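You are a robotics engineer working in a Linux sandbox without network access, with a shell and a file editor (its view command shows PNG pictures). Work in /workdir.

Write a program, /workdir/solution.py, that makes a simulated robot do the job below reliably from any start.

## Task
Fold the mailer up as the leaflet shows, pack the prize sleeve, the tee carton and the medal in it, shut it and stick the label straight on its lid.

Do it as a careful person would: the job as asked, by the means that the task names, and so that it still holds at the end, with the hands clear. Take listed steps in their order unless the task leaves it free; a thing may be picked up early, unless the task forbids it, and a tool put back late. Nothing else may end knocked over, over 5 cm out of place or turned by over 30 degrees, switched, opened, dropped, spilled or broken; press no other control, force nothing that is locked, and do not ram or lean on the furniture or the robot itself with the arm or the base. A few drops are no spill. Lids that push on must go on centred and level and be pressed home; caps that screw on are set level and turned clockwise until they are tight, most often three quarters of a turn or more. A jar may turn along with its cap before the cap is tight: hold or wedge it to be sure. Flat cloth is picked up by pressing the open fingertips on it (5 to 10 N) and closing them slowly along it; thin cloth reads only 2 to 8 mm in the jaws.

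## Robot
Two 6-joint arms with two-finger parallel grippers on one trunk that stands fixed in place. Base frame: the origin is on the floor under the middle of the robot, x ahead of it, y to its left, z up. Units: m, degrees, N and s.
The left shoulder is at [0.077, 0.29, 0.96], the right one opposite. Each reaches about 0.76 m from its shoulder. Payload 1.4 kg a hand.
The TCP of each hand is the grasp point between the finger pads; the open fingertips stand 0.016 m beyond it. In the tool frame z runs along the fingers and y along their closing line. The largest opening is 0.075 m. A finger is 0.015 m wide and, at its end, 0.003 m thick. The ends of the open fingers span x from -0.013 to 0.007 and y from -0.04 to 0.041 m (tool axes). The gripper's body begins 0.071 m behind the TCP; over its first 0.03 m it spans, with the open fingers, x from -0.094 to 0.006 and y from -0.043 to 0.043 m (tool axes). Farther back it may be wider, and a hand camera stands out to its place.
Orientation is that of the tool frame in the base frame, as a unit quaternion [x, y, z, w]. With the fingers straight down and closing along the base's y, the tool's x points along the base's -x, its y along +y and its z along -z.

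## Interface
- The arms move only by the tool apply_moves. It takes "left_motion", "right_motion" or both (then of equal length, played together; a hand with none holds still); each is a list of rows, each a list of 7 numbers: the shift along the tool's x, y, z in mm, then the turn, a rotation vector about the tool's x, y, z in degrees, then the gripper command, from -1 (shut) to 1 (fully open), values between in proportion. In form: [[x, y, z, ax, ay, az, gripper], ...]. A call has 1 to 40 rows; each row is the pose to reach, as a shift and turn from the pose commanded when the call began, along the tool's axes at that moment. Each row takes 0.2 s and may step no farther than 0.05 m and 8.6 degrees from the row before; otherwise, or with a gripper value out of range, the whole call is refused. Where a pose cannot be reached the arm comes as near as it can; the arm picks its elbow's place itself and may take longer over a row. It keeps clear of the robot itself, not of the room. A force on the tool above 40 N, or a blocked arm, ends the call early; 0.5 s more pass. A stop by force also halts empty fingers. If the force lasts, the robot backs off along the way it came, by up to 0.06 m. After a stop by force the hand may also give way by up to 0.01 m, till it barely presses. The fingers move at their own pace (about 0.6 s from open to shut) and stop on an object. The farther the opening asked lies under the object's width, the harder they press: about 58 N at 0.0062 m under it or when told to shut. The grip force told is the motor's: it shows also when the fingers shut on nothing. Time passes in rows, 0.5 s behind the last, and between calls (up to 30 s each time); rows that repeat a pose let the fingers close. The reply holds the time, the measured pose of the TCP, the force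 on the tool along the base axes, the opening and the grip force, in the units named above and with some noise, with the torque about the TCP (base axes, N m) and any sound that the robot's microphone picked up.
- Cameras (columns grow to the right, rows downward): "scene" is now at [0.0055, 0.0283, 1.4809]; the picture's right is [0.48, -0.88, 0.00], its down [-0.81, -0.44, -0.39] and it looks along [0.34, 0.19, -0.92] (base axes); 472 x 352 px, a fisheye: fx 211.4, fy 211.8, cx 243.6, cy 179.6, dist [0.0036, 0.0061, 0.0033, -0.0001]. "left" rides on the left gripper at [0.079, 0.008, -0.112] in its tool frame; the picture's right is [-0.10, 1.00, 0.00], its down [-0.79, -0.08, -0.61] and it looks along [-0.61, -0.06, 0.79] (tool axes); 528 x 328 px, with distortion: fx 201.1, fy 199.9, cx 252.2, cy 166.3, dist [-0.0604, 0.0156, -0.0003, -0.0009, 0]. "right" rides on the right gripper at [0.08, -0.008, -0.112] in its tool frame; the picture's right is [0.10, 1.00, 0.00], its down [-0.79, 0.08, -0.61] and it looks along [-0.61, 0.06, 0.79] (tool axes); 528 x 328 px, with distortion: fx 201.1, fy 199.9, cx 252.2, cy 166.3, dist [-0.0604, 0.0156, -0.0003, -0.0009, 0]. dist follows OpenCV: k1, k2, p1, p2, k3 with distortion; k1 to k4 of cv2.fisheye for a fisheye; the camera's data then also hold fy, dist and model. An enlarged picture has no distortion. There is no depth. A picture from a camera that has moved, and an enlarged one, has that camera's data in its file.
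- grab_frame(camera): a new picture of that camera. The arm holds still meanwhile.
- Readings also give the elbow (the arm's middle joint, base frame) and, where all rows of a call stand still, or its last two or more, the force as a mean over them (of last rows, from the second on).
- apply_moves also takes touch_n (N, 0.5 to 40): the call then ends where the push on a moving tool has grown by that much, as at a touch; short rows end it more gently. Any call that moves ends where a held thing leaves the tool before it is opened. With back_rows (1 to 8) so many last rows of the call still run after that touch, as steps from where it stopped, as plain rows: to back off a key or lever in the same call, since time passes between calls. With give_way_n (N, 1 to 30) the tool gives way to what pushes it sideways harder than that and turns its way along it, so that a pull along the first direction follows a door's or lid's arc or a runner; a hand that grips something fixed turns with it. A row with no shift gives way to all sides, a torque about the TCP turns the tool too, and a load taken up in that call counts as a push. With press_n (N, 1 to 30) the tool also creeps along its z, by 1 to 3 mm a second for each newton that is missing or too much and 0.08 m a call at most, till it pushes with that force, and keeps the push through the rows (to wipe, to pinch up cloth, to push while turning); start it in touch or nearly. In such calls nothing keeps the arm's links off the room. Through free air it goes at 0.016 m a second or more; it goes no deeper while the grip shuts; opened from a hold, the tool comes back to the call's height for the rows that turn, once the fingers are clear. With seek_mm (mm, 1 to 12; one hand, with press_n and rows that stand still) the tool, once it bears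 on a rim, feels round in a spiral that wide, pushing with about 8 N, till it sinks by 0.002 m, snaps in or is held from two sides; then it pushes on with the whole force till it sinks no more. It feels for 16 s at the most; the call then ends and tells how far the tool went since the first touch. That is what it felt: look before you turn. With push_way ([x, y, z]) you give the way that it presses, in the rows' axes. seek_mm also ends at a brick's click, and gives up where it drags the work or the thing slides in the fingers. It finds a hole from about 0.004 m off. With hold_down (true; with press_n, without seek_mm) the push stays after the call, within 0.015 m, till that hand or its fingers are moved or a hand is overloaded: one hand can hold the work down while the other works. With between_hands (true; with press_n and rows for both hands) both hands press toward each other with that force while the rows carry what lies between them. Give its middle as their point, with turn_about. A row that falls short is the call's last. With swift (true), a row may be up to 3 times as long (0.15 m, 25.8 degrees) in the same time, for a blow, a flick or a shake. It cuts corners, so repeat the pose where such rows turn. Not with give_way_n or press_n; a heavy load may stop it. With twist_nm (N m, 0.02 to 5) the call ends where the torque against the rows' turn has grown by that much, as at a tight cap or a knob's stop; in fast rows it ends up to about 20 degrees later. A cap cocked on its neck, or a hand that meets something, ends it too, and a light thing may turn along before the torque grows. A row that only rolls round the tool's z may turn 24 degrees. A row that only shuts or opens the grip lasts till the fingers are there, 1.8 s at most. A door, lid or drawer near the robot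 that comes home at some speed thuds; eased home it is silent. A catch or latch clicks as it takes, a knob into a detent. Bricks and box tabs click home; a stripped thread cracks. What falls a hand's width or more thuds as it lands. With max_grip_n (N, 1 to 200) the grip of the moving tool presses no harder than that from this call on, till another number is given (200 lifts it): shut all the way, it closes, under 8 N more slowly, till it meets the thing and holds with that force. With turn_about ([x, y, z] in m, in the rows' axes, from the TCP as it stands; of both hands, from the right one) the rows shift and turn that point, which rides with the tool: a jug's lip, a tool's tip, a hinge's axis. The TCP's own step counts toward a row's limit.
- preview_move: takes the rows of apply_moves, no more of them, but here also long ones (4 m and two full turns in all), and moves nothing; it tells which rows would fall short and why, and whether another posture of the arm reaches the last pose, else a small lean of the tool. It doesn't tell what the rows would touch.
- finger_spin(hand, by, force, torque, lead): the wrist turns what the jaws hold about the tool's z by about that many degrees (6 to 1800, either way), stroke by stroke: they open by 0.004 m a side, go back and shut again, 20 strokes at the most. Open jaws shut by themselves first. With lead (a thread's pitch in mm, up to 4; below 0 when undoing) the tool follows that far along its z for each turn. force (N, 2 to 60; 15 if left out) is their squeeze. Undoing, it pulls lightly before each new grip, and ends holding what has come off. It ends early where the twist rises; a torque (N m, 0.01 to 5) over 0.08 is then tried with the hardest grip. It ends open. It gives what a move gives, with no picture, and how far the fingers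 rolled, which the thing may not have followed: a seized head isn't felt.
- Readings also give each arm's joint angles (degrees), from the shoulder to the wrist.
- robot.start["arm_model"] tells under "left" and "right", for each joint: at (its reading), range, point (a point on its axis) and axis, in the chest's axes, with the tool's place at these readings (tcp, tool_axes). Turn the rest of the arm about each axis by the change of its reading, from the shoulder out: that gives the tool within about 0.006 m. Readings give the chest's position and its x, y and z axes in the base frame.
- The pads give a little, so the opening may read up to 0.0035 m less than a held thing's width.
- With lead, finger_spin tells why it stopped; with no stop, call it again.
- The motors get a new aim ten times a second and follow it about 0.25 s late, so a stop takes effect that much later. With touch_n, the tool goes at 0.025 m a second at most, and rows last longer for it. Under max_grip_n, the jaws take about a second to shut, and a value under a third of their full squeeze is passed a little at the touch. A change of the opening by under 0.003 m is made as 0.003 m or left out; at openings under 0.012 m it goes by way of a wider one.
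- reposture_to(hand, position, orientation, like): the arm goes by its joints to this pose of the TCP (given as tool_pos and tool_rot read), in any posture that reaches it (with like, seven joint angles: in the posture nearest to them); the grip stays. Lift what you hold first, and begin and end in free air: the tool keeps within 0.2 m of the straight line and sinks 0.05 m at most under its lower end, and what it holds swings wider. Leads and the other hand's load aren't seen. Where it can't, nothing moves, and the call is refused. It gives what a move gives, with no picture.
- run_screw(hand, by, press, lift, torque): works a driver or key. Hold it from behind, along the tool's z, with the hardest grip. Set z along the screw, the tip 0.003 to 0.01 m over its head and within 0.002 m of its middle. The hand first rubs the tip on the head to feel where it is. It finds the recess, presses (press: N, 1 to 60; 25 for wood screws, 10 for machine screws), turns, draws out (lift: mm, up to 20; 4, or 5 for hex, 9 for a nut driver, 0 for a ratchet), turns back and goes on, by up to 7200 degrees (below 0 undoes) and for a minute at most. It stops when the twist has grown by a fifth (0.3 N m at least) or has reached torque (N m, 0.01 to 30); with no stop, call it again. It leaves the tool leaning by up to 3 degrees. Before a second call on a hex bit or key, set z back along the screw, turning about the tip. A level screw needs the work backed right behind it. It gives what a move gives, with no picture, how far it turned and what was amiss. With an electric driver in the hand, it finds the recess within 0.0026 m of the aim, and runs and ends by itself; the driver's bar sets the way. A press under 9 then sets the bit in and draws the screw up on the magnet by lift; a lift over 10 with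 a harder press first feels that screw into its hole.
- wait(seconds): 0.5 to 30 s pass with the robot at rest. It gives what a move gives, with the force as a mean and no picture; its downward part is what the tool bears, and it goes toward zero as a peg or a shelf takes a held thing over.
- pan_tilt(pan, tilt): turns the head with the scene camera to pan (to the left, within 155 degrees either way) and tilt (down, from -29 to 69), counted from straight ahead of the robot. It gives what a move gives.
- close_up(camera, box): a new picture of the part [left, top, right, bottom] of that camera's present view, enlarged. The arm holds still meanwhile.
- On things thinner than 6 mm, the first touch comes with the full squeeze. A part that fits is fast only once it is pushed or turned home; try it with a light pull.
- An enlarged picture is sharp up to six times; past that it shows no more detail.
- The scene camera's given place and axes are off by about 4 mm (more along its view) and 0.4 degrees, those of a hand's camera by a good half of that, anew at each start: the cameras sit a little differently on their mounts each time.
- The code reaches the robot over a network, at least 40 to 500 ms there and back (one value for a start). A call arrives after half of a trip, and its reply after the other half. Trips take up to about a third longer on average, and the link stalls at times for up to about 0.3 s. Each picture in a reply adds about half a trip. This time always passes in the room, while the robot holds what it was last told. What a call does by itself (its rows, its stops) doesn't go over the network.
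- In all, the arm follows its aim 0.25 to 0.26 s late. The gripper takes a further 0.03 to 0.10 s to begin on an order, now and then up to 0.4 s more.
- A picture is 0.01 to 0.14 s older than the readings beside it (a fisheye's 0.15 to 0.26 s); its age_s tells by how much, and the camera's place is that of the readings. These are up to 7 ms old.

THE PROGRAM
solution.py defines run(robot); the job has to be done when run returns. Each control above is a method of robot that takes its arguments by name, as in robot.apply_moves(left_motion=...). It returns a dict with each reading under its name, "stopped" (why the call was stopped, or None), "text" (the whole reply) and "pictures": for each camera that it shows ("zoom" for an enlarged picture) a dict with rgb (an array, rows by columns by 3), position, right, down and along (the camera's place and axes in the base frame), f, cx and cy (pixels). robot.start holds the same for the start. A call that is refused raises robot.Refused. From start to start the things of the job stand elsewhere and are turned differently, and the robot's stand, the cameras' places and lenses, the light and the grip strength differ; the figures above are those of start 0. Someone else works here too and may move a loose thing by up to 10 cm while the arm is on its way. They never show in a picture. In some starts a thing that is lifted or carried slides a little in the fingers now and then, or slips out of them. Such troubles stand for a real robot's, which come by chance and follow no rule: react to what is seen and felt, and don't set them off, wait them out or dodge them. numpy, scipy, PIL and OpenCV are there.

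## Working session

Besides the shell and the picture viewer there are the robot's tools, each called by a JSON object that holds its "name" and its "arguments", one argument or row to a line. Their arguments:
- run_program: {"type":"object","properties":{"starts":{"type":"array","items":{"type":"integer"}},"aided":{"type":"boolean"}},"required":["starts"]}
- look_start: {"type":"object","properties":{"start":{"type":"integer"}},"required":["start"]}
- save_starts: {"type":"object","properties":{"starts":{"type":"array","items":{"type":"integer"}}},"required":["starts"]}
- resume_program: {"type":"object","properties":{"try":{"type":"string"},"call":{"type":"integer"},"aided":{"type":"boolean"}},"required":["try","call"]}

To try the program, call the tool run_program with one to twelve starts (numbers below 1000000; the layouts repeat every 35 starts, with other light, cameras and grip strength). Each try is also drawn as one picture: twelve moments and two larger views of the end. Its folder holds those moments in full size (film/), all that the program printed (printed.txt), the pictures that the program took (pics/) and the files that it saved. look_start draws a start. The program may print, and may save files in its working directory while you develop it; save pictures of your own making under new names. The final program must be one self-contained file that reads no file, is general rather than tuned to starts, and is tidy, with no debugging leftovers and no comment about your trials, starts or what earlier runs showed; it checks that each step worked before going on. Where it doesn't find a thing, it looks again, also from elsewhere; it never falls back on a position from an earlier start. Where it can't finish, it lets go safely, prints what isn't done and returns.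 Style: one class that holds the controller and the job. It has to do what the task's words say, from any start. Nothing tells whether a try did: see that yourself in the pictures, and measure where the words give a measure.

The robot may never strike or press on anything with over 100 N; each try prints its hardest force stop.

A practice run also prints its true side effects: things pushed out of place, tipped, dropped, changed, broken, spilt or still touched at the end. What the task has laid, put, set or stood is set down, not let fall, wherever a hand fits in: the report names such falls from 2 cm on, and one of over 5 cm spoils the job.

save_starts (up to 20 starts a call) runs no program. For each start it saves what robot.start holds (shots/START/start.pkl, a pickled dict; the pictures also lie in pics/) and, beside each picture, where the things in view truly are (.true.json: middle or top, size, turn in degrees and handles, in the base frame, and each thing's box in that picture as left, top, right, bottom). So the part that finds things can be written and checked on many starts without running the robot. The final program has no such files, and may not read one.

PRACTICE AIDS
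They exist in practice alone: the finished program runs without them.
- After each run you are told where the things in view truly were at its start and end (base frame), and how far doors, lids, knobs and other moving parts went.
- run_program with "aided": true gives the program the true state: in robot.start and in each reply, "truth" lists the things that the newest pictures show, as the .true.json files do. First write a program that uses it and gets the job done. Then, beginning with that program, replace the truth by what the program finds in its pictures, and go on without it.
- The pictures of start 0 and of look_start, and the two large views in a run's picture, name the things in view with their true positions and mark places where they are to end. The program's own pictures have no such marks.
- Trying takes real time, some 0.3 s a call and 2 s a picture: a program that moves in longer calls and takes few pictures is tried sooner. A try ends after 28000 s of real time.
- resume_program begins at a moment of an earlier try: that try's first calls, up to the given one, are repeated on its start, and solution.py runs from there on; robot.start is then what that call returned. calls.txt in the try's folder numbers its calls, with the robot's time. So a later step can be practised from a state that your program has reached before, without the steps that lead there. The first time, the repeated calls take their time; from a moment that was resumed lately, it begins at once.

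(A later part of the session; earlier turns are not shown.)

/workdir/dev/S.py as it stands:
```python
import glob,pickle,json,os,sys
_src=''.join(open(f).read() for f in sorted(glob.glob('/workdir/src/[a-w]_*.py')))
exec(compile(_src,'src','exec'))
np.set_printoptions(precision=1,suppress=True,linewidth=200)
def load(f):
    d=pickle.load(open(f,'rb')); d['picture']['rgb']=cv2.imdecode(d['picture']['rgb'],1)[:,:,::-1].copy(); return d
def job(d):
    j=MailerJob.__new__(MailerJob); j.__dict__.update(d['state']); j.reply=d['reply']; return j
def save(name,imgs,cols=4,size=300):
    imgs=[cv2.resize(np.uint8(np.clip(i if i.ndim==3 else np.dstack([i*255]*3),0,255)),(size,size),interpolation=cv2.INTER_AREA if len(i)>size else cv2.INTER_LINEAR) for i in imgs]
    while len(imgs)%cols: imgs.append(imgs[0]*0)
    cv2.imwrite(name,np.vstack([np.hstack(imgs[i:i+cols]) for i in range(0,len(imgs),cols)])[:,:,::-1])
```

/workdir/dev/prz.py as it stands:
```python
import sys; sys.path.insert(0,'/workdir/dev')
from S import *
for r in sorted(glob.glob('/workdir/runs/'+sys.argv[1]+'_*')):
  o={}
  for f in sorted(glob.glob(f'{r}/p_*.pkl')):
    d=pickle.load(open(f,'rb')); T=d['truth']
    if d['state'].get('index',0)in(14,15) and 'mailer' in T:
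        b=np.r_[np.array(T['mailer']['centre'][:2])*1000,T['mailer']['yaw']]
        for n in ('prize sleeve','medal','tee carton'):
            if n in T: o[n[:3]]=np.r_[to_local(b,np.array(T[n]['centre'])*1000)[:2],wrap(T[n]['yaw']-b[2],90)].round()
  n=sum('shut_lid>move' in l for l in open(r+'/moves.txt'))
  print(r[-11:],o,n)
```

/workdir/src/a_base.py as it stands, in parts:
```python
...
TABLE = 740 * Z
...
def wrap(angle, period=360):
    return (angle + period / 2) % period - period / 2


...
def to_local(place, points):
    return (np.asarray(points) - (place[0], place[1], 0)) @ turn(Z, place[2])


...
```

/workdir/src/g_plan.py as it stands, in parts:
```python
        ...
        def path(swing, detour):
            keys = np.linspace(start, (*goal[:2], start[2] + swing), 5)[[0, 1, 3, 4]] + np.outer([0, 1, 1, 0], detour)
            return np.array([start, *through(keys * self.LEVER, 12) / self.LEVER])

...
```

{"name": "run_program", "arguments": {
  "starts": [87,108,140,141,142,144,145,146],
  "aided": true
}}

```text
start 87: the program ran to its end; ended at 1352 s after 561 calls; force stops 0; side effects: none; picture: runs/106_start87/film.png
truly, at the start (base frame, m): mailer middle [0.467, 0.063, 0.741], turned 16.0 degrees; prize sleeve middle [0.584, 0.356, 0.761], turned 58.0 degrees; mailer inside top [0.466, 0.067, 0.743], turned 16.0 degrees; tee carton middle [0.414, 0.441, 0.749], turned -123.0 degrees; medal middle [0.408, -0.268, 0.749], turned 116.0 degrees; label middle [0.508, -0.14, 0.804], turned -90.0 degrees; mailer left lid wing middle [0.335, 0.184, 0.741], turned to 0.0 degrees (shut 90.0, open 0.0); mailer left back ear middle [0.349, 0.107, 0.741], turned to 0.0 degrees (shut 90.0, open 0.0); mailer left inner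 wall middle [0.299, 0.014, 0.741], turned to -0.0 degrees (shut 90.0, open 0.0); mailer left wall top middle [0.329, 0.022, 0.741], turned to -0.0 degrees (shut 90.0, open 0.0); mailer lid middle [0.424, 0.21, 0.741], turned to -0.0 degrees (shut 90.0, open 0.0); mailer left outer wall middle [0.36, 0.031, 0.741], turned to -0.0 degrees (shut 90.0, open 0.0); mailer back wall middle [0.445, 0.137, 0.741], turned to -0.0 degrees (shut 90.0, open 0.0); mailer tuck flap middle [0.404, 0.279, 0.741], turned to -0.0 degrees (shut 90.0, open 0.0); mailer left front ear middle [0.391, -0.039, 0.741], turned to -0.0 degrees (shut 90.0, open 0.0); mailer right lid wing middle [0.513, 0.236, 0.741], turned to 0.0 degrees (shut 90.0, open 0.0)
truly, at the end (base frame, m): mailer middle [0.392, -0.021, 0.741], turned -95.0 degrees; label middle [0.394, -0.037, 0.798], turned -95.0 degrees; mailer right wall top middle [0.385, -0.101, 0.798], turned to 94.7 degrees (shut 90.0, open 0.0); mailer right front ear middle [0.357, -0.099, 0.769], turned to 89.4 degrees (shut 90.0, open 0.0); mailer right outer wall middle [0.384, -0.105, 0.77], turned to 89.5 degrees (shut 90.0, open 0.0); mailer right inner wall middle [0.385, -0.098, 0.77], turned to 84.5 degrees (shut 90.0, open 0.0); mailer right lid wing middle [0.387, -0.094, 0.776], turned to 88.9 degrees (shut 90.0, open 0.0)
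truly, parts that move: mailer left lid wing turns from 90 (shut) to 0 (open) degrees: 0 at the start, -12.6 to 145.9 on the way, 88.9 at the end; mailer left back ear turns from 90 (shut) to 0 (open) degrees: 0 at the start, -1.7 to 138.8 on the way, 89.4 at the end; mailer left inner wall turns from 90 (shut) to 0 (open) degrees: -0 at the start, -1.6 to 106.8 on the way, 84.5 at the end; mailer left wall top turns from 90 (shut) to 0 (open) degrees: -0 at the start, -0.4 to 105 on the way, 94.8 at the end; mailer lid turns from 90 (shut) to 0 (open) degrees: -0 at the start, -7.8 to 91.5 on the way, 91.5 at the end; mailer left outer wall turns from 90 (shut) to 0 (open) degrees: -0 at the start, -2.7 to 90.4 on the way, 89.5 at the end; mailer back wall turns from 90 (shut) to 0 (open) degrees: -0 at the start, -0 to 137.4 on the way, 91.3 at the end; mailer tuck flap turns from 90 (shut) to 0 (open) degrees: -0 at the start, -12 to 129.1 on the way, 88.1 at the end
retry 352 folding the right side wall : the right hand holds 0.0 mm instead of 2.7 mm
The mailer is folded, packed, shut and labelled.

start 108: the program ran to its end; ended at 1471 s after 597 calls; force stops 0; side effects: none; picture: runs/106_start108/film.png
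truly, at the start (base frame, m): mailer middle [0.353, -0.045, 0.741], turned -68.0 degrees; prize sleeve middle [0.523, 0.247, 0.761], turned -86.0 degrees; mailer inside top [0.357, -0.043, 0.743], turned -68.0 degrees; tee carton middle [0.343, 0.263, 0.749], turned 36.0 degrees; medal middle [0.25, -0.315, 0.749], turned -64.0 degrees; label middle [0.401, -0.306, 0.804], turned -83.0 degrees; mailer left wall top middle [0.299, 0.088, 0.741], turned to -0.0 degrees (shut 90.0, open 0.0); mailer left outer wall middle [0.311, 0.059, 0.741], turned to -0.0 degrees (shut 90.0, open 0.0); mailer left inner wall middle [0.287, 0.117, 0.741], turned to -0.0 degrees (shut 90.0, open 0.0); mailer left back ear middle [0.385, 0.078, 0.741], turned to 0.0 degrees (shut 90.0, open 0.0); mailer left front ear middle [0.244, 0.02, 0.741], turned to -0.0 degrees (shut 90.0, open 0.0); mailer right front ear middle [0.321, -0.167, 0.741], turned to -0.0 degrees (shut 90.0, open 0.0); mailer left lid wing middle [0.46, 0.099, 0.741], turned to 0.0 degrees (shut 90.0, open 0.0); label block middle [0.429, -0.303, 0.772], turned -83.0 degrees; mailer back wall middle [0.425, -0.015, 0.741], turned to -0.0 degrees (shut 90.0, open 0.0); mailer right wall top middle [0.407, -0.178, 0.741], turned to -0.0 degrees (shut 90.0, open 0.0)
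truly, at the end (base frame, m): mailer middle [0.399, 0.052, 0.741], turned -75.0 degrees; prize sleeve middle [0.39, 0.087, 0.764], turned 23.0 degrees; medal middle [0.41, 0.03, 0.77], turned 15.0 degrees; label middle [0.401, -0.306, 0.804], turned -83.0 degrees; label block middle [0.429, -0.303, 0.772], turned -83.0 degrees; mailer left wall top middle [0.378, 0.129, 0.798], turned to 94.8 degrees (shut 90.0, open 0.0); mailer left lid wing middle [0.377, 0.121, 0.809], turned to 88.0 degrees (shut 90.0, open 0.0); mailer left outer wall middle [0.377, 0.132, 0.77], turned to 89.5 degrees (shut 90.0, open 0.0); mailer left front ear middle [0.352, 0.122, 0.768], turned to 89.4 degrees (shut 90.0, open 0.0); mailer left inner wall middle [0.379, 0.125, 0.77], turned to 84.5 degrees (shut 90.0, open 0.0); mailer tuck flap middle [0.348, 0.038, 0.845], turned to 52.4 degrees (shut 90.0, open 0.0)
truly, parts that move: mailer left wall top turns from 90 (shut) to 0 (open) degrees: -0 at the start, -0.9 to 100 on the way, 94.8 at the end; mailer left outer wall turns from 90 (shut) to 0 (open) degrees: -0 at the start, -5.8 to 90.4 on the way, 89.5 at the end; mailer left inner wall turns from 90 (shut) to 0 (open) degrees: -0 at the start, -0 to 108.8 on the way, 84.5 at the end; mailer left back ear turns from 90 (shut) to 0 (open) degrees: 0 at the start, -1.8 to 136.7 on the way, 89.4 at the end; mailer left front ear turns from 90 (shut) to 0 (open) degrees: -0 at the start, -19.8 to 145.6 on the way, 89.4 at the end; mailer right front ear turns from 90 (shut) to 0 (open) degrees: -0 at the start, -19.8 to 146.9 on the way, 89.4 at the end; mailer left lid wing turns from 90 (shut) to 0 (open) degrees: 0 at the start, -15.3 to 143.5 on the way, 88 at the end;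 mailer back wall turns from 90 (shut) to 0 (open) degrees: -0 at the start, -0 to 137.4 on the way, 91.3 at the end
retry 77 folding the front wall : the tee carton was moved
retry 534 shutting the lid : the lid stands ajar
retry 555 shutting the lid : the lid stands ajar
retry 576 shutting the lid : the lid stands ajar
retry 597 shutting the lid : the lid stands ajar
Gave up shutting the lid: the lid stands ajar. Not done: shutting the lid, laying the label on, pressing the label down.

start 140: the program ran to its end; ended at 1368 s after 539 calls; force stops 0; side effects: none; picture: runs/106_start140/film.png
truly, at the start (base frame, m): mailer middle [0.488, -0.029, 0.741], turned 128.0 degrees; prize sleeve middle [0.713, 0.239, 0.761], turned 170.0 degrees; mailer inside top [0.485, -0.032, 0.743], turned 128.0 degrees; tee carton middle [0.38, 0.276, 0.749], turned 98.0 degrees; medal middle [0.486, -0.264, 0.749], turned 179.0 degrees; label middle [0.644, -0.265, 0.804], turned -62.0 degrees; mailer tuck flap middle [0.311, -0.169, 0.741], turned to -0.0 degrees (shut 90.0, open 0.0); mailer lid middle [0.368, -0.125, 0.741], turned to -0.0 degrees (shut 90.0, open 0.0); mailer right inner wall middle [0.38, 0.108, 0.741], turned to -0.0 degrees (shut 90.0, open 0.0); mailer left lid wing middle [0.425, -0.197, 0.741], turned to 0.0 degrees (shut 90.0, open 0.0); mailer right wall top middle [0.399, 0.083, 0.741], turned to -0.0 degrees (shut 90.0, open 0.0); mailer right outer wall middle [0.419, 0.058, 0.741], turned to -0.0 degrees (shut 90.0, open 0.0); mailer right back ear middle [0.366, 0.003, 0.741], turned to 0.0 degrees (shut 90.0, open 0.0); mailer back wall middle [0.427, -0.078, 0.741], turned to -0.0 degrees (shut 90.0, open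 0.0); mailer right lid wing middle [0.31, -0.052, 0.741], turned to 0.0 degrees (shut 90.0, open 0.0); mailer left back ear middle [0.491, -0.156, 0.741], turned to 0.0 degrees (shut 90.0, open 0.0)
truly, at the end (base frame, m): mailer middle [0.406, -0.001, 0.741], turned -91.0 degrees; label middle [0.413, -0.022, 0.798], turned -91.0 degrees; mailer left wall top middle [0.407, 0.079, 0.798], turned to 94.7 degrees (shut 90.0, open 0.0); mailer right wall top middle [0.405, -0.081, 0.798], turned to 94.7 degrees (shut 90.0, open 0.0); mailer left front ear middle [0.379, 0.079, 0.769], turned to 89.4 degrees (shut 90.0, open 0.0)
truly, parts that move: mailer tuck flap turns from 90 (shut) to 0 (open) degrees: -0 at the start, -10.8 to 134.9 on the way, 88.1 at the end; mailer lid turns from 90 (shut) to 0 (open) degrees: -0 at the start, -6.2 to 91.5 on the way, 91.5 at the end; mailer right inner wall turns from 90 (shut) to 0 (open) degrees: -0 at the start, -0.1 to 108.9 on the way, 84.5 at the end; mailer left lid wing turns from 90 (shut) to 0 (open) degrees: 0 at the start, -12.9 to 144 on the way, 88.9 at the end; mailer right wall top turns from 90 (shut) to 0 (open) degrees: -0 at the start, -0.2 to 98.9 on the way, 94.7 at the end; mailer right outer wall turns from 90 (shut) to 0 (open) degrees: -0 at the start, -0.5 to 90.4 on the way, 89.5 at the end; mailer right back ear turns from 90 (shut) to 0 (open) degrees: 0 at the start, -1.2 to 137.6 on the way, 89.4 at the end; mailer back wall turns from 90 (shut) to 0 (open) degrees: -0 at the start, -0 to 137.2 on the way, 91.3 at the end
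The mailer is folded, packed, shut and labelled.

start 141: the program ran to its end; ended at 1242 s after 518 calls; force stops 0; side effects: none; picture: runs/106_start141/film.png
truly, at the start (base frame, m): mailer middle [0.472, -0.141, 0.741], turned -121.0 degrees; prize sleeve middle [0.574, 0.139, 0.761], turned -54.0 degrees; mailer inside top [0.475, -0.144, 0.743], turned -121.0 degrees; tee carton middle [0.494, 0.311, 0.749], turned 155.0 degrees; medal middle [0.396, -0.404, 0.749], turned -145.0 degrees; label middle [0.596, -0.368, 0.804], turned -115.0 degrees; mailer right wall top middle [0.397, -0.264, 0.741], turned to -0.0 degrees (shut 90.0, open 0.0); mailer right inner wall middle [0.381, -0.291, 0.741], turned to -0.0 degrees (shut 90.0, open 0.0); mailer right outer wall middle [0.414, -0.237, 0.741], turned to -0.0 degrees (shut 90.0, open 0.0); mailer right front ear middle [0.354, -0.188, 0.741], turned to -0.0 degrees (shut 90.0, open 0.0); mailer right back ear middle [0.484, -0.267, 0.741], turned to 0.0 degrees (shut 90.0, open 0.0); mailer front wall middle [0.406, -0.101, 0.741], turned to 0.0 degrees (shut 90.0, open 0.0); mailer left front ear middle [0.46, -0.015, 0.741], turned to -0.0 degrees (shut 90.0, open 0.0); mailer back wall middle [0.538, -0.182, 0.741], turned to -0.0 degrees (shut 90.0, open 0.0); mailer right lid wing middle [0.555, -0.301, 0.741], turned to 0.0 degrees (shut 90.0, open 0.0); mailer lid middle [0.603, -0.222, 0.741], turned to -0.0 degrees (shut 90.0, open 0.0)
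truly, at the end (base frame, m): mailer middle [0.408, -0.003, 0.741], turned -89.0 degrees; label middle [0.414, -0.021, 0.798], turned -88.0 degrees; mailer right wall top middle [0.409, -0.083, 0.798], turned to 94.7 degrees (shut 90.0, open 0.0); mailer right front ear middle [0.381, -0.084, 0.769], turned to 89.4 degrees (shut 90.0, open 0.0)
truly, parts that move: mailer right wall top turns from 90 (shut) to 0 (open) degrees: -0 at the start, -0.2 to 100.5 on the way, 94.7 at the end; mailer right inner wall turns from 90 (shut) to 0 (open) degrees: -0 at the start, -0.3 to 109 on the way, 84.5 at the end; mailer right outer wall turns from 90 (shut) to 0 (open) degrees: -0 at the start, -1.5 to 90.4 on the way, 89.5 at the end; mailer right front ear turns from 90 (shut) to 0 (open) degrees: -0 at the start, -25.3 to 145 on the way, 89.4 at the end; mailer right back ear turns from 90 (shut) to 0 (open) degrees: 0 at the start, -1.3 to 137.3 on the way, 89.4 at the end; mailer front wall turns from 90 (shut) to 0 (open) degrees: 0 at the start, 0 to 147.2 on the way, 89.2 at the end; mailer left front ear turns from 90 (shut) to 0 (open) degrees: -0 at the start, -25.3 to 143.6 on the way, 89.4 at the end; mailer back wall turns from 90 (shut) to 0 (open) degrees: -0 at the start, -0 to 138 on the way, 91.3 at the end
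The mailer is folded, packed, shut and labelled.

start 142: the program ran to its end; ended at 1206 s after 523 calls; force stops 0; side effects: none; picture: runs/106_start142/film.png
truly, at the start (base frame, m): mailer middle [0.343, -0.037, 0.741], turned -121.0 degrees; prize sleeve middle [0.496, 0.195, 0.761], turned 161.0 degrees; mailer inside top [0.347, -0.039, 0.743], turned -121.0 degrees; tee carton middle [0.365, 0.202, 0.749], turned -77.0 degrees; medal middle [0.357, -0.313, 0.749], turned -132.0 degrees; label middle [0.505, -0.273, 0.804], turned -113.0 degrees; mailer left front ear middle [0.329, 0.089, 0.741], turned to -0.0 degrees (shut 90.0, open 0.0); mailer right back ear middle [0.357, -0.163, 0.741], turned to 0.0 degrees (shut 90.0, open 0.0); mailer right inner wall middle [0.254, -0.187, 0.741], turned to -0.0 degrees (shut 90.0, open 0.0); mailer right wall top middle [0.27, -0.161, 0.741], turned to -0.0 degrees (shut 90.0, open 0.0); mailer left outer wall middle [0.4, 0.06, 0.741], turned to -0.0 degrees (shut 90.0, open 0.0); mailer front wall middle [0.277, 0.003, 0.741], turned to 0.0 degrees (shut 90.0, open 0.0); mailer left wall top middle [0.417, 0.087, 0.741], turned to -0.0 degrees (shut 90.0, open 0.0); mailer right outer wall middle [0.286, -0.133, 0.741], turned to -0.0 degrees (shut 90.0, open 0.0); mailer right lid wing middle [0.428, -0.195, 0.741], turned to 0.0 degrees (shut 90.0, open 0.0); mailer left inner wall middle [0.432, 0.114, 0.741], turned to -0.0 degrees (shut 90.0, open 0.0)
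truly, at the end (base frame, m): mailer middle [0.416, 0.024, 0.741], turned -87.0 degrees; label middle [0.422, 0.009, 0.798], turned -87.0 degrees; label block middle [0.53, -0.283, 0.772], turned -113.0 degrees; mailer left wall top middle [0.413, 0.104, 0.798], turned to 94.7 degrees (shut 90.0, open 0.0); mailer left front ear middle [0.385, 0.103, 0.769], turned to 89.4 degrees (shut 90.0, open 0.0); mailer left outer wall middle [0.412, 0.108, 0.77], turned to 89.5 degrees (shut 90.0, open 0.0); mailer left inner wall middle [0.413, 0.101, 0.77], turned to 84.5 degrees (shut 90.0, open 0.0); mailer left lid wing middle [0.414, 0.097, 0.776], turned to 88.9 degrees (shut 90.0, open 0.0)
truly, parts that move: mailer left front ear turns from 90 (shut) to 0 (open) degrees: -0 at the start, -21.8 to 146.8 on the way, 89.4 at the end; mailer right back ear turns from 90 (shut) to 0 (open) degrees: 0 at the start, -1.4 to 137.3 on the way, 89.4 at the end; mailer right inner wall turns from 90 (shut) to 0 (open) degrees: -0 at the start, -0 to 107.2 on the way, 84.5 at the end; mailer right wall top turns from 90 (shut) to 0 (open) degrees: -0 at the start, -0.1 to 98.3 on the way, 94.7 at the end; mailer left outer wall turns from 90 (shut) to 0 (open) degrees: -0 at the start, -5.7 to 90.4 on the way, 89.5 at the end; mailer front wall turns from 90 (shut) to 0 (open) degrees: 0 at the start, 0 to 146 on the way, 89.1 at the end; mailer left wall top turns from 90 (shut) to 0 (open) degrees: -0 at the start, -0 to 98.6 on the way, 94.7 at the end; mailer right outer wall turns from 90 (shut) to 0 (open) degrees: -0 at the start, -4.5 to 90.4 on the way, 89.5 at the end
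The mailer is folded, packed, shut and labelled.

start 144: the program ran to its end; ended at 1234 s after 518 calls; force stops 1, the hardest at 40 N; side effects: none; picture: runs/106_start144/film.png
truly, at the start (base frame, m): mailer middle [0.458, 0.077, 0.741], turned -84.0 degrees; prize sleeve middle [0.502, 0.413, 0.761], turned -88.0 degrees; mailer inside top [0.462, 0.077, 0.743], turned -84.0 degrees; tee carton middle [0.37, 0.348, 0.749], turned -21.0 degrees; medal middle [0.412, -0.292, 0.749], turned -82.0 degrees; label middle [0.573, -0.186, 0.804], turned -121.0 degrees; mailer right front ear middle [0.393, -0.031, 0.741], turned to -0.0 degrees (shut 90.0, open 0.0); mailer right wall top middle [0.472, -0.066, 0.741], turned to -0.0 degrees (shut 90.0, open 0.0); mailer right inner wall middle [0.476, -0.097, 0.741], turned to -0.0 degrees (shut 90.0, open 0.0); mailer right outer wall middle [0.469, -0.034, 0.741], turned to -0.0 degrees (shut 90.0, open 0.0); mailer front wall middle [0.381, 0.069, 0.741], turned to 0.0 degrees (shut 90.0, open 0.0); mailer left front ear middle [0.372, 0.17, 0.741], turned to -0.0 degrees (shut 90.0, open 0.0); mailer right back ear middle [0.544, -0.016, 0.741], turned to 0.0 degrees (shut 90.0, open 0.0); mailer left wall top middle [0.443, 0.22, 0.741], turned to -0.0 degrees (shut 90.0, open 0.0); mailer left outer wall middle [0.446, 0.188, 0.741], turned to -0.0 degrees (shut 90.0, open 0.0); mailer left inner wall middle [0.44, 0.251, 0.741], turned to -0.0 degrees (shut 90.0, open 0.0)
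truly, at the end (base frame, m): mailer middle [0.423, 0.024, 0.741], turned -85.0 degrees; label middle [0.43, 0.006, 0.798], turned -84.0 degrees; mailer left wall top middle [0.415, 0.103, 0.798], turned to 94.7 degrees (shut 90.0, open 0.0); mailer left front ear middle [0.387, 0.101, 0.769], turned to 89.4 degrees (shut 90.0, open 0.0); mailer left outer wall middle [0.415, 0.107, 0.77], turned to 89.5 degrees (shut 90.0, open 0.0); mailer left inner wall middle [0.415, 0.1, 0.77], turned to 84.6 degrees (shut 90.0, open 0.0); mailer left lid wing middle [0.417, 0.096, 0.776], turned to 88.9 degrees (shut 90.0, open 0.0)
truly, parts that move: mailer right front ear turns from 90 (shut) to 0 (open) degrees: -0 at the start, -28.4 to 144.2 on the way, 89.4 at the end; mailer right wall top turns from 90 (shut) to 0 (open) degrees: -0 at the start, -0.2 to 98.4 on the way, 94.7 at the end; mailer right inner wall turns from 90 (shut) to 0 (open) degrees: -0 at the start, -0 to 111.1 on the way, 84.6 at the end; mailer right outer wall turns from 90 (shut) to 0 (open) degrees: -0 at the start, -2 to 90.4 on the way, 89.5 at the end; mailer front wall turns from 90 (shut) to 0 (open) degrees: 0 at the start, 0 to 148.6 on the way, 89.1 at the end; mailer left front ear turns from 90 (shut) to 0 (open) degrees: -0 at the start, -28.4 to 144.3 on the way, 89.4 at the end; mailer right back ear turns from 90 (shut) to 0 (open) degrees: 0 at the start, -1.4 to 137.8 on the way, 89.4 at the end; mailer left wall top turns from 90 (shut) to 0 (open) degrees: -0 at the start, -0 to 98 on the way, 94.7 at the end
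retry 383 packing the tee carton : the left hand holds 0.0 mm instead of 39 mm
The mailer is folded, packed, shut and labelled.

start 145: the program ran to its end; ended at 1253 s after 528 calls; force stops 0; side effects: none; picture: runs/106_start145/film.png
truly, at the start (base frame, m): mailer middle [0.444, -0.029, 0.741], turned -118.0 degrees; prize sleeve middle [0.468, 0.28, 0.761], turned 95.0 degrees; mailer inside top [0.447, -0.03, 0.743], turned -118.0 degrees; tee carton middle [0.581, 0.204, 0.749], turned 141.0 degrees; medal middle [0.439, -0.367, 0.749], turned 32.0 degrees; label middle [0.519, -0.357, 0.804], turned -74.0 degrees; mailer left front ear middle [0.423, 0.096, 0.741], turned to -0.0 degrees (shut 90.0, open 0.0); mailer front wall middle [0.375, 0.007, 0.741], turned to 0.0 degrees (shut 90.0, open 0.0); mailer left outer wall middle [0.496, 0.071, 0.741], turned to -0.0 degrees (shut 90.0, open 0.0); mailer left wall top middle [0.511, 0.099, 0.741], turned to -0.0 degrees (shut 90.0, open 0.0); mailer right front ear middle [0.329, -0.083, 0.741], turned to -0.0 degrees (shut 90.0, open 0.0); mailer left inner wall middle [0.525, 0.126, 0.741], turned to -0.0 degrees (shut 90.0, open 0.0); mailer right outer wall middle [0.391, -0.128, 0.741], turned to -0.0 degrees (shut 90.0, open 0.0); mailer left back ear middle [0.558, 0.026, 0.741], turned to 0.0 degrees (shut 90.0, open 0.0); mailer back wall middle [0.512, -0.065, 0.741], turned to -0.0 degrees (shut 90.0, open 0.0); mailer right wall top middle [0.377, -0.156, 0.741], turned to -0.0 degrees (shut 90.0, open 0.0)
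truly, at the end (base frame, m): mailer middle [0.416, 0.019, 0.741], turned -86.0 degrees; label middle [0.423, -0.004, 0.798], turned -86.0 degrees; label block middle [0.546, -0.349, 0.772], turned -74.0 degrees; mailer left wall top middle [0.411, 0.099, 0.798], turned to 94.1 degrees (shut 90.0, open 0.0); mailer left front ear middle [0.383, 0.097, 0.769], turned to 89.4 degrees (shut 90.0, open 0.0); mailer left outer wall middle [0.411, 0.102, 0.77], turned to 89.5 degrees (shut 90.0, open 0.0)
truly, parts that move: mailer left front ear turns from 90 (shut) to 0 (open) degrees: -0 at the start, -26.5 to 144.4 on the way, 89.4 at the end; mailer front wall turns from 90 (shut) to 0 (open) degrees: 0 at the start, 0 to 147.6 on the way, 89.1 at the end; mailer left outer wall turns from 90 (shut) to 0 (open) degrees: -0 at the start, -2.2 to 90.4 on the way, 89.5 at the end; mailer left wall top turns from 90 (shut) to 0 (open) degrees: -0 at the start, -0 to 98.3 on the way, 94.1 at the end; mailer right front ear turns from 90 (shut) to 0 (open) degrees: -0 at the start, -26.5 to 145.7 on the way, 89.4 at the end; mailer left inner wall turns from 90 (shut) to 0 (open) degrees: -0 at the start, -0 to 109.9 on the way, 85.2 at the end; mailer right outer wall turns from 90 (shut) to 0 (open) degrees: -0 at the start, -1.2 to 90.4 on the way, 89.5 at the end; mailer left back ear turns from 90 (shut) to 0 (open) degrees: 0 at the start, -1.2 to 137.4 on the way, 89.4 at the end
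retry 293 folding the left side wall : the left hand holds 15.4 mm instead of 10 mm
retry 299 folding the left side wall : the mailer was moved
The mailer is folded, packed, shut and labelled.

start 146: the program ran to its end; ended at 1168 s after 499 calls; force stops 0; side effects: none; picture: runs/106_start146/film.png
truly, at the start (base frame, m): mailer middle [0.338, -0.056, 0.741], turned -104.0 degrees; prize sleeve middle [0.489, 0.182, 0.761], turned 120.0 degrees; mailer inside top [0.342, -0.057, 0.743], turned -104.0 degrees; tee carton middle [0.308, 0.23, 0.749], turned -32.0 degrees; medal middle [0.355, -0.381, 0.749], turned -11.0 degrees; label middle [0.586, -0.265, 0.804], turned -62.0 degrees; mailer right inner wall middle [0.296, -0.226, 0.741], turned to -0.0 degrees (shut 90.0, open 0.0); mailer right wall top middle [0.303, -0.196, 0.741], turned to -0.0 degrees (shut 90.0, open 0.0); mailer right back ear middle [0.387, -0.173, 0.741], turned to 0.0 degrees (shut 90.0, open 0.0); mailer right outer wall middle [0.311, -0.165, 0.741], turned to -0.0 degrees (shut 90.0, open 0.0); mailer right lid wing middle [0.465, -0.183, 0.741], turned to 0.0 degrees (shut 90.0, open 0.0); mailer left front ear middle [0.289, 0.06, 0.741], turned to -0.0 degrees (shut 90.0, open 0.0); mailer left outer wall middle [0.366, 0.052, 0.741], turned to -0.0 degrees (shut 90.0, open 0.0); mailer left wall top middle [0.373, 0.083, 0.741], turned to -0.0 degrees (shut 90.0, open 0.0); mailer right front ear middle [0.24, -0.136, 0.741], turned to -0.0 degrees (shut 90.0, open 0.0); mailer front wall middle [0.263, -0.037, 0.741], turned to 0.0 degrees (shut 90.0, open 0.0)
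truly, at the end (base frame, m): mailer middle [0.41, 0.044, 0.741], turned -78.0 degrees; label middle [0.421, 0.024, 0.798], turned -78.0 degrees; mailer left wall top middle [0.393, 0.122, 0.798], turned to 94.7 degrees (shut 90.0, open 0.0); mailer left front ear middle [0.366, 0.116, 0.769], turned to 89.4 degrees (shut 90.0, open 0.0); mailer left outer wall middle [0.392, 0.125, 0.77], turned to 89.5 degrees (shut 90.0, open 0.0); mailer left inner wall middle [0.394, 0.118, 0.77], turned to 84.6 degrees (shut 90.0, open 0.0); mailer left lid wing middle [0.396, 0.115, 0.776], turned to 88.9 degrees (shut 90.0, open 0.0)
truly, parts that move: mailer right inner wall turns from 90 (shut) to 0 (open) degrees: -0 at the start, -0 to 109.5 on the way, 85 at the end; mailer right wall top turns from 90 (shut) to 0 (open) degrees: -0 at the start, -0.2 to 99.1 on the way, 94.2 at the end; mailer right back ear turns from 90 (shut) to 0 (open) degrees: 0 at the start, -1.3 to 136.7 on the way, 89.4 at the end; mailer right outer wall turns from 90 (shut) to 0 (open) degrees: -0 at the start, -1.8 to 90.4 on the way, 89.5 at the end; mailer right lid wing turns from 90 (shut) to 0 (open) degrees: 0 at the start, -1.5 to 144.4 on the way, 88.9 at the end; mailer left front ear turns from 90 (shut) to 0 (open) degrees: -0 at the start, -26 to 144.5 on the way, 89.4 at the end; mailer left outer wall turns from 90 (shut) to 0 (open) degrees: -0 at the start, -5 to 90.4 on the way, 89.5 at the end; mailer left wall top turns from 90 (shut) to 0 (open) degrees: -0 at the start, -1 to 98.2 on the way, 94.7 at the end
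retry 384 packing the tee carton : the left hand holds 13.3 mm instead of 39 mm
The mailer is folded, packed, shut and labelled.
```

```bash
cd /workdir && python3 dev/prz.py 106; dev/ev 106 | cut -c1-150; grep -E "STEP 1[0-6]|measure|grip|SHIFT|shifted" runs/106_start108/log.txt | awk '{n=substr($1,2)+0} n>=385 && n<=470' | cut -c1-130
```

```text
06_start108 {'pri': array([-37.,   0.,   8.]), 'med': array([23.,  8.,  0.]), 'tee': array([27.,  6.,  0.])} 18
06_start140 {'pri': array([-34.,   3.,   2.]), 'med': array([26.,  4., -1.]), 'tee': array([29.,  3., -1.])} 3
06_start141 {'pri': array([-34.,   2.,  -2.]), 'med': array([23.,  4.,  0.]), 'tee': array([25.,  5.,  0.])} 3
06_start142 {'pri': array([-33.,   3.,   0.]), 'med': array([25.,  2., -1.]), 'tee': array([29.,  6.,  0.])} 3
06_start144 {'pri': array([-34.,   2.,  -3.]), 'med': array([23.,  6.,  0.]), 'tee': array([25.,  2.,  0.])} 3
06_start145 {'pri': array([-35.,   0.,   0.]), 'med': array([25.,  5., -1.]), 'tee': array([24.,  6., -1.])} 3
06_start146 {'pri': array([-32.,   3.,   0.]), 'med': array([25.,  3., -1.]), 'tee': array([16., -1., -1.])} 3
106_start87 {'pri': array([-33.,   4.,   0.]), 'med': array([23.,  7., -1.]), 'tee': array([24.,  5., -2.])} 3
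== 106_start108 2 clicks
77 FAILED folding the front wall : the tee carton was moved
534 FAILED shutting the lid : the lid stands ajar
555 FAILED shutting the lid : the lid stands ajar
576 FAILED shutting the lid : the lid stands ajar
597 FAILED shutting the lid : the lid stands ajar
== 106_start140 2 clicks
== 106_start141 2 clicks
== 106_start142 2 clicks
== 106_start144 2 clicks
132 ! front>lift>clamp>move stopped in row 1 (right hand): the force on the tool passed its limit at 40 N
383 FAILED packing the tee carton : the left hand holds 0.0 mm instead of 39 mm
== 106_start145 2 clicks
293 FAILED folding the left side wall : the left hand holds 15.4 mm instead of 10 mm
299 FAILED folding the left side wall : the mailer was moved
== 106_start146 2 clicks
384 FAILED packing the tee carton : the left hand holds 13.3 mm instead of 39 mm
== 106_start87 2 clicks
352 FAILED folding the right side wall : the right hand holds 0.0 mm instead of 2.7 mm
[393 962s] grip fold_side>latch_side>clamp>check_grip right 8.4
[400 980s] == STEP 10 packing the sleeve
[404 980s] measure sleeve scene [ 579.8  378.4 -119.7] err [5.8 2.4 0.3]
[406 986s] measure sleeve left [ 578.1  375.  -120.2] err [ 4.1 -1.  -0.2]
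[408 994s] grip pack>pick>clamp>check_grip left 42.4
[410 997s] grip pack>check_grip left 42.4
[413 1002s] grip pack>set_down>check_grip left 42.4
[417 1011s] == STEP 11 packing the tee carton
[421 1011s] measure tee carton scene [338.7 462.3 -60.1] err [ 4.7  2.3 -0.1]
[424 1017s] measure tee carton left [340.5 460.6 -60.7] err [ 6.5  0.6 -0.7]
[426 1025s] grip pack>pick>clamp>check_grip left 39.2
[428 1028s] grip pack>check_grip left 39.2
[431 1034s] grip pack>set_down>check_grip left 39.2
[435 1043s] == STEP 12 packing the medal
[442 1053s] grip pack>stage>take>clamp>check_grip left 8.8
[443 1055s] grip pack>stage>carry>check_grip left 8.8
[447 1061s] measure medal scene [ 340.3 -438.  -119.4] err [1.3 7.  0.6]
[449 1064s] measure medal right [ 343.9 -441.4 -119.4] err [4.9 3.6 0.6]
[451 1072s] grip pack>pick>clamp>check_grip right 49.6
[453 1078s] grip pack>check_grip right 49.6
[456 1083s] grip pack>set_down>check_grip right 49.6
[460 1093s] == STEP 13 folding the left wing
[468 1109s] grip fold_wing>take>clamp>check_grip left 2.0
```

```bash
cd /workdir && cat > dev/trk.py <<'E'
import sys; sys.path.insert(0,'/workdir/dev')
from S import *
r,a,b=sys.argv[1],int(sys.argv[2]),int(sys.argv[3])
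for f in sorted(glob.glob(f'/workdir/runs/{r}/p_*.pkl')):
    if not a<=int(f[-8:-4])<=b: continue
    d=pickle.load(open(f,'rb')); T=d['truth']
    if 'mailer' not in T: continue
    bx=np.r_[np.array(T['mailer']['centre'][:2])*1000,T['mailer']['yaw']]
    print(f[-8:-4],d['stack'][:22],bx,*[f"{n[:3]} {np.r_[to_local(bx,np.array(T[n]['centre'])*1000-TABLE),wrap(T[n]['yaw']-bx[2],90),T[n].get('tilt',0)].round().astype(int)}" for n in ('prize sleeve','tee carton','medal') if n in T])
E
python3 dev/trk.py 106_start108 400 470; awk '$1>=405 && $1<=416' runs/106_start108/moves.txt | cut -c1-130; echo; python3 dev/trk.py 106_start144 370 392;  awk '$1>=374 && $1<=384' runs/106_start144/moves.txt | cut -c1-130; echo; python3 dev/trk.py 106_start146 370 392;  awk '$1>=374 && $1<=385' runs/106_start146/moves.txt | cut -c1-130
```

```text
0400 watch>view [390. 101. -88.] pri [-268  193   21  -32    0] tee [-361  -43    9   28    0] med [544 -70   9 -32   0]
0401 pack>watch>view [390. 101. -88.] pri [-268  193   21  -32    0] tee [-361  -43    9   28    0] med [544 -70   9 -32   0]
0402 pack>seated>view [390. 101. -88.] pri [-268  193   21  -32    0] tee [-361  -43    9   28    0] med [544 -70   9 -32   0]
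0403 pack>stage>clear_way>o [390. 101. -88.] pri [-268  193   21  -32    0] tee [-361  -43    9   28    0] med [544 -70   9 -32   0]
0404 pack>find>measure>view [390. 101. -88.] pri [-268  193   21  -32    0] tee [-361  -43    9   28    0] med [544 -70   9 -32   0]
0406 pack>pick>measure>view [390. 101. -88.] pri [-268  193   21  -32    0] tee [-361  -43    9   28    0] med [544 -70   9 -32   0]
0412 pack>watch>view [390. 101. -88.] pri [-32 -17  96  -1   2] tee [-361  -43    9   28    0] med [544 -70   9 -32   0]
0417 pack>seated>view [408.  98. -98.] pri [-34   0  24   9   0] tee [-348 -124    9   38    0] med [547   7   9 -22   0]
0418 pack>watch>view [408.  98. -98.] pri [-34   0  24   9   0] tee [-348 -124    9   38    0] med [547   7   9 -22   0]
0419 pack>seated>view [408.  98. -98.] pri [-34   0  24   9   0] tee [-348 -124    9   38    0] med [547   7   9 -22   0]
0420 pack>stage>clear_way>o [408.  98. -98.] pri [-34   0  24   9   0] tee [-348 -124    9   38    0] med [547   7   9 -22   0]
0421 pack>find>measure>view [408.  98. -98.] pri [-34   0  24   9   0] tee [-348 -124    9   38    0] med [547   7   9 -22   0]
0424 pack>pick>measure>view [408.  98. -98.] pri [-34   0  24   9   0] tee [-348 -124    9   38    0] med [547   7   9 -22   0]
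0430 pack>watch>view [408.  98. -98.] pri [-34   0  24   9   0] tee [ 26 -23  89   0   0] med [547   7   9 -22   0]
0435 pack>seated>view [415.  96. -99.] pri [-35  -1  24   9   0] tee [27  5 12  0  0] med [546  10   9 -21   0]
0436 pack>watch>view [415.  96. -99.] pri [-35  -1  24   9   0] tee [27  5 12  0  0] med [546  10   9 -21   0]
0437 pack>seated>view [415.  96. -99.] pri [-35  -1  24   9   0] tee [27  5 12  0  0] med [546  10   9 -21   0]
0438 pack>stage>clear_way>o [415.  96. -99.] pri [-35  -1  24   9   0] tee [27  5 12  0  0] med [546  10   9 -21   0]
0440 pack>stage>take>approa [415.  96. -99.] pri [-35  -1  24   9   0] tee [27  5 12  0  0] med [546  10   9 -21   0]
0446 pack>stage>watch>view [402.  97. -90.] pri [-36   0  24   9   0] tee [27  5 12  0  0] med [542 -63   9 -30   0]
0447 pack>find>measure>view [402.  97. -90.] pri [-36   0  24   9   0] tee [27  5 12  0  0] med [542 -63   9 -30   0]
0449 pack>pick>measure>view [402.  97. -90.] pri [-36   0  24   9   0] tee [27  5 12  0  0] med [542 -63   9 -30   0]
0455 pack>watch>view [402.  97. -90.] pri [-36   0  24   9   0] tee [27  5 12  0  0] med [ 26 -23  90   0   0]
0460 pack>seated>view [404.  97. -89.] pri [-37   1  24   8   0] tee [27  6 12  0  0] med [23  9 30  0  0]
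0461 fold_wing>hold_down>st [404.  97. -89.] pri [-37   1  24   8   0] tee [27  6 12  0  0] med [23  9 30  0  0]
0463 fold_wing>hold_down>be [404.  97. -89.] pri [-37   1  24   8   0] tee [27  6 12  0  0] med [23  9 30  0  0]
0466 fold_wing>take>approac [404.  99. -88.] pri [-37   1  24   8   0] tee [27  6 12 -1  0] med [24  8 30 -1  0]
405 pack>pick>travel l tip [286.2 167.6 100.2] lag [-1.6  1.2  3.1] w 67.2 F [-2. -0. -0.]
407 pack>pick>move l tip [270.8 189.2  29.8] lag [-1.4  0.8  2.8] w 67.2 F [-0.  0.  1.]
408 pack>pick>clamp>move l tip [270.8 187.6  27.2] lag [-2.9  0.7  0.2] w 42.4 F [ 1. -0.  0.]
409 pack>pick>move l tip [268.9 182.7  44.9] lag [-7.5 -1.2 -6.9] w 42.4 F [ 1.  0. -2.]
410 pack>travel l tip [218.3 -22.5  61.4] lag [ 2.4  3.3 -0.6] w 42.4 F [ 2. -0. -1.]
411 pack>move l tip [ 31.6 -22.5 103.3] lag [2.2 2.5 0.1] w 42.4 F [-0.  2. -1.]
413 pack>set_down>move l tip [33.7  6.7 45.2] lag [4.4 4.6 1.3] w 42.4 F [-0. -1. -0.]
414 pack>set_down>move l tip [31.9 19.4 31.8] lag [5.1 3.  3. ] w 42.4 F [-2.  3.  4.]
415 pack>set_down>release>draw_off l tip [ 30.6  13.6 124.4] lag [6.6 1.8 2.5] w 49.2 F [-1.  0.  0.]
416 pack>set_down>release>park>travel l tip [ 353.7 -155.8  219.3] lag [ 4.6  1.9 -0.7] w 75.2 F [1. 1. 1.]

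0370 pack>watch>view [400.  23. -89.] pri [-31 -26 100  -1   0] tee [-419  -56    9  -31    0] med [403  30   9  -1   0]
0375 pack>seated>view [409.  21. -90.] pri [-30   4  24   0   0] tee [-420  -72    9  -30    0] med [400  28   9   0   0]
0376 pack>watch>view [409.  21. -90.] pri [-30   4  24   0   0] tee [-420  -72    9  -30    0] med [400  28   9   0   0]
0377 pack>seated>view [409.  21. -90.] pri [-30   4  24   0   0] tee [-420  -72    9  -30    0] med [400  28   9   0   0]
0378 pack>stage>clear_way>o [409.  21. -90.] pri [-30   4  24   0   0] tee [-420  -72    9  -30    0] med [400  28   9   0   0]
0379 pack>find>measure>view [409.  21. -90.] pri [-30   4  24   0   0] tee [-420  -72    9  -30    0] med [400  28   9   0   0]
0381 pack>pick>measure>view [409.  21. -90.] pri [-30   4  24   0   0] tee [-420  -72    9  -30    0] med [400  28   9   0   0]
0386 pack>watch>view [409.  21. -90.] pri [-30   4  24   0   0] tee [-344  -42    9  -28    0] med [400  28   9   0   0]
0387 pack>seated>view [409.  21. -90.] pri [-30   4  24   0   0] tee [-344  -42    9  -28    0] med [400  28   9   0   0]
0388 pack>stage>clear_way>o [409.  21. -90.] pri [-30   4  24   0   0] tee [-344  -42    9  -28    0] med [400  28   9   0   0]
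0389 pack>stage>clear_way>f [409.  21. -90.] pri [-30   4  24   0   0] tee [-344  -42    9  -28    0] med [400  28   9   0   0]
0390 pack>find>measure>view [409.  21. -90.] pri [-30   4  24   0   0] tee [-344  -42    9  -28    0] med [400  28   9   0   0]
0392 pack>pick>measure>view [409.  21. -90.] pri [-30   4  24   0   0] tee [-344  -42    9  -28    0] med [400  28   9   0   0]
374 pack>set_down>release>park>travel l tip [ 430.8 -169.4  221.4] lag [2.4 0.7 1.4] w 74.9 F [-0. -0.  0.]
380 pack>pick>travel l tip [430.1 -94.5  78.5] lag [ 2.1 -0.   0.4] w 64.0 F [2. 0. 0.]
382 pack>pick>move l tip [416.3 -71.2   9.7] lag [ 1.9 -1.1  1.6] w 64.0 F [0. 0. 0.]
383 pack>pick>clamp>move l tip [415.5 -72.4   7.6] lag [ 0.7 -2.  -0.4] w 0.0 F [-1. -0.  1.]
384 let_go>release>draw_off l tip [422.  -83.   85.8] lag [ 3.2 -1.5  0.5] w 20.1 F [ 0. -1. -1.]

0370 pack>seated>view [416.  63. -86.] pri [-33   3  24   1   0] tee [-377  -48    9  -34    0] med [439 -92   9 -15   0]
0371 pack>watch>view [416.  63. -86.] pri [-33   3  24   1   0] tee [-377  -48    9  -34    0] med [439 -92   9 -15   0]
0372 pack>seated>view [416.  63. -86.] pri [-33   3  24   1   0] tee [-377  -48    9  -34    0] med [439 -92   9 -15   0]
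0373 pack>stage>clear_way>o [416.  63. -86.] pri [-33   3  24   1   0] tee [-377  -48    9  -34    0] med [439 -92   9 -15   0]
0374 pack>find>measure>view [416.  63. -86.] pri [-33   3  24   1   0] tee [-377  -48    9  -34    0] med [439 -92   9 -15   0]
0376 pack>pick>measure>view [416.  63. -86.] pri [-33   3  24   1   0] tee [-377  -48    9  -34    0] med [439 -92   9 -15   0]
0382 pack>watch>view [416.  63. -86.] pri [-33   3  24   1   0] tee [ 23 -26  81   0   1] med [439 -92   9 -15   0]
0387 pack>watch>view [416.  63. -86.] pri [-33   3  24   1   0] tee [15  1 12  0  0] med [439 -92   9 -15   0]
0388 pack>seated>view [416.  63. -86.] pri [-33   3  24   1   0] tee [15  1 12  0  0] med [439 -92   9 -15   0]
0389 pack>watch>view [416.  63. -86.] pri [-33   3  24   1   0] tee [15  1 12  0  0] med [439 -92   9 -15   0]
0390 pack>seated>view [416.  63. -86.] pri [-33   3  24   1   0] tee [15  1 12  0  0] med [439 -92   9 -15   0]
0391 pack>stage>clear_way>o [416.  63. -86.] pri [-33   3  24   1   0] tee [15  1 12  0  0] med [439 -92   9 -15   0]
0392 pack>find>measure>view [416.  63. -86.] pri [-33   3  24   1   0] tee [15  1 12  0  0] med [439 -92   9 -15   0]
375 pack>pick>travel l tip [389.1 -63.1  82.6] lag [2.7 0.5 4.4] w 64.1 F [ 0. -0.  0.]
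377 pack>pick>move l tip [376.3 -40.7  12.9] lag [3.6 1.1 4.8] w 64.1 F [-0. -0.  0.]
378 pack>pick>clamp>move l tip [377.  -41.   11.1] lag [3.2 1.6 2.9] w 38.9 F [ 1. -1.  1.]
379 pack>pick>move l tip [376.8 -40.1  37.5] lag [4.2 1.6 4.4] w 38.9 F [-0. -0. -2.]
380 pack>travel l tip [216.  -23.5  46.7] lag [1.2 1.1 3.6] w 38.9 F [ 2. -0. -0.]
381 pack>move l tip [-24.6 -23.9  88.8] lag [0.6 1.6 4.6] w 38.9 F [-1.  1. -1.]
383 pack>set_down>move l tip [-25.1   4.6  30.1] lag [3.2 1.2 5.2] w 25.2 F [-1.  1.  2.]
384 pack>set_down>move l tip [-26.6   0.1  24.4] lag [-0.9 -0.6 -0.4] w 13.3 F [ 1. -1.  1.] r tip [ 495.8 -234.2  218.7] lag [-3.
385 let_go>release>draw_off l tip [-25.9 -16.4 101.6] lag [-0.5  0.5 -0.4] w 33.1 F [-1.  2. -1.]
```

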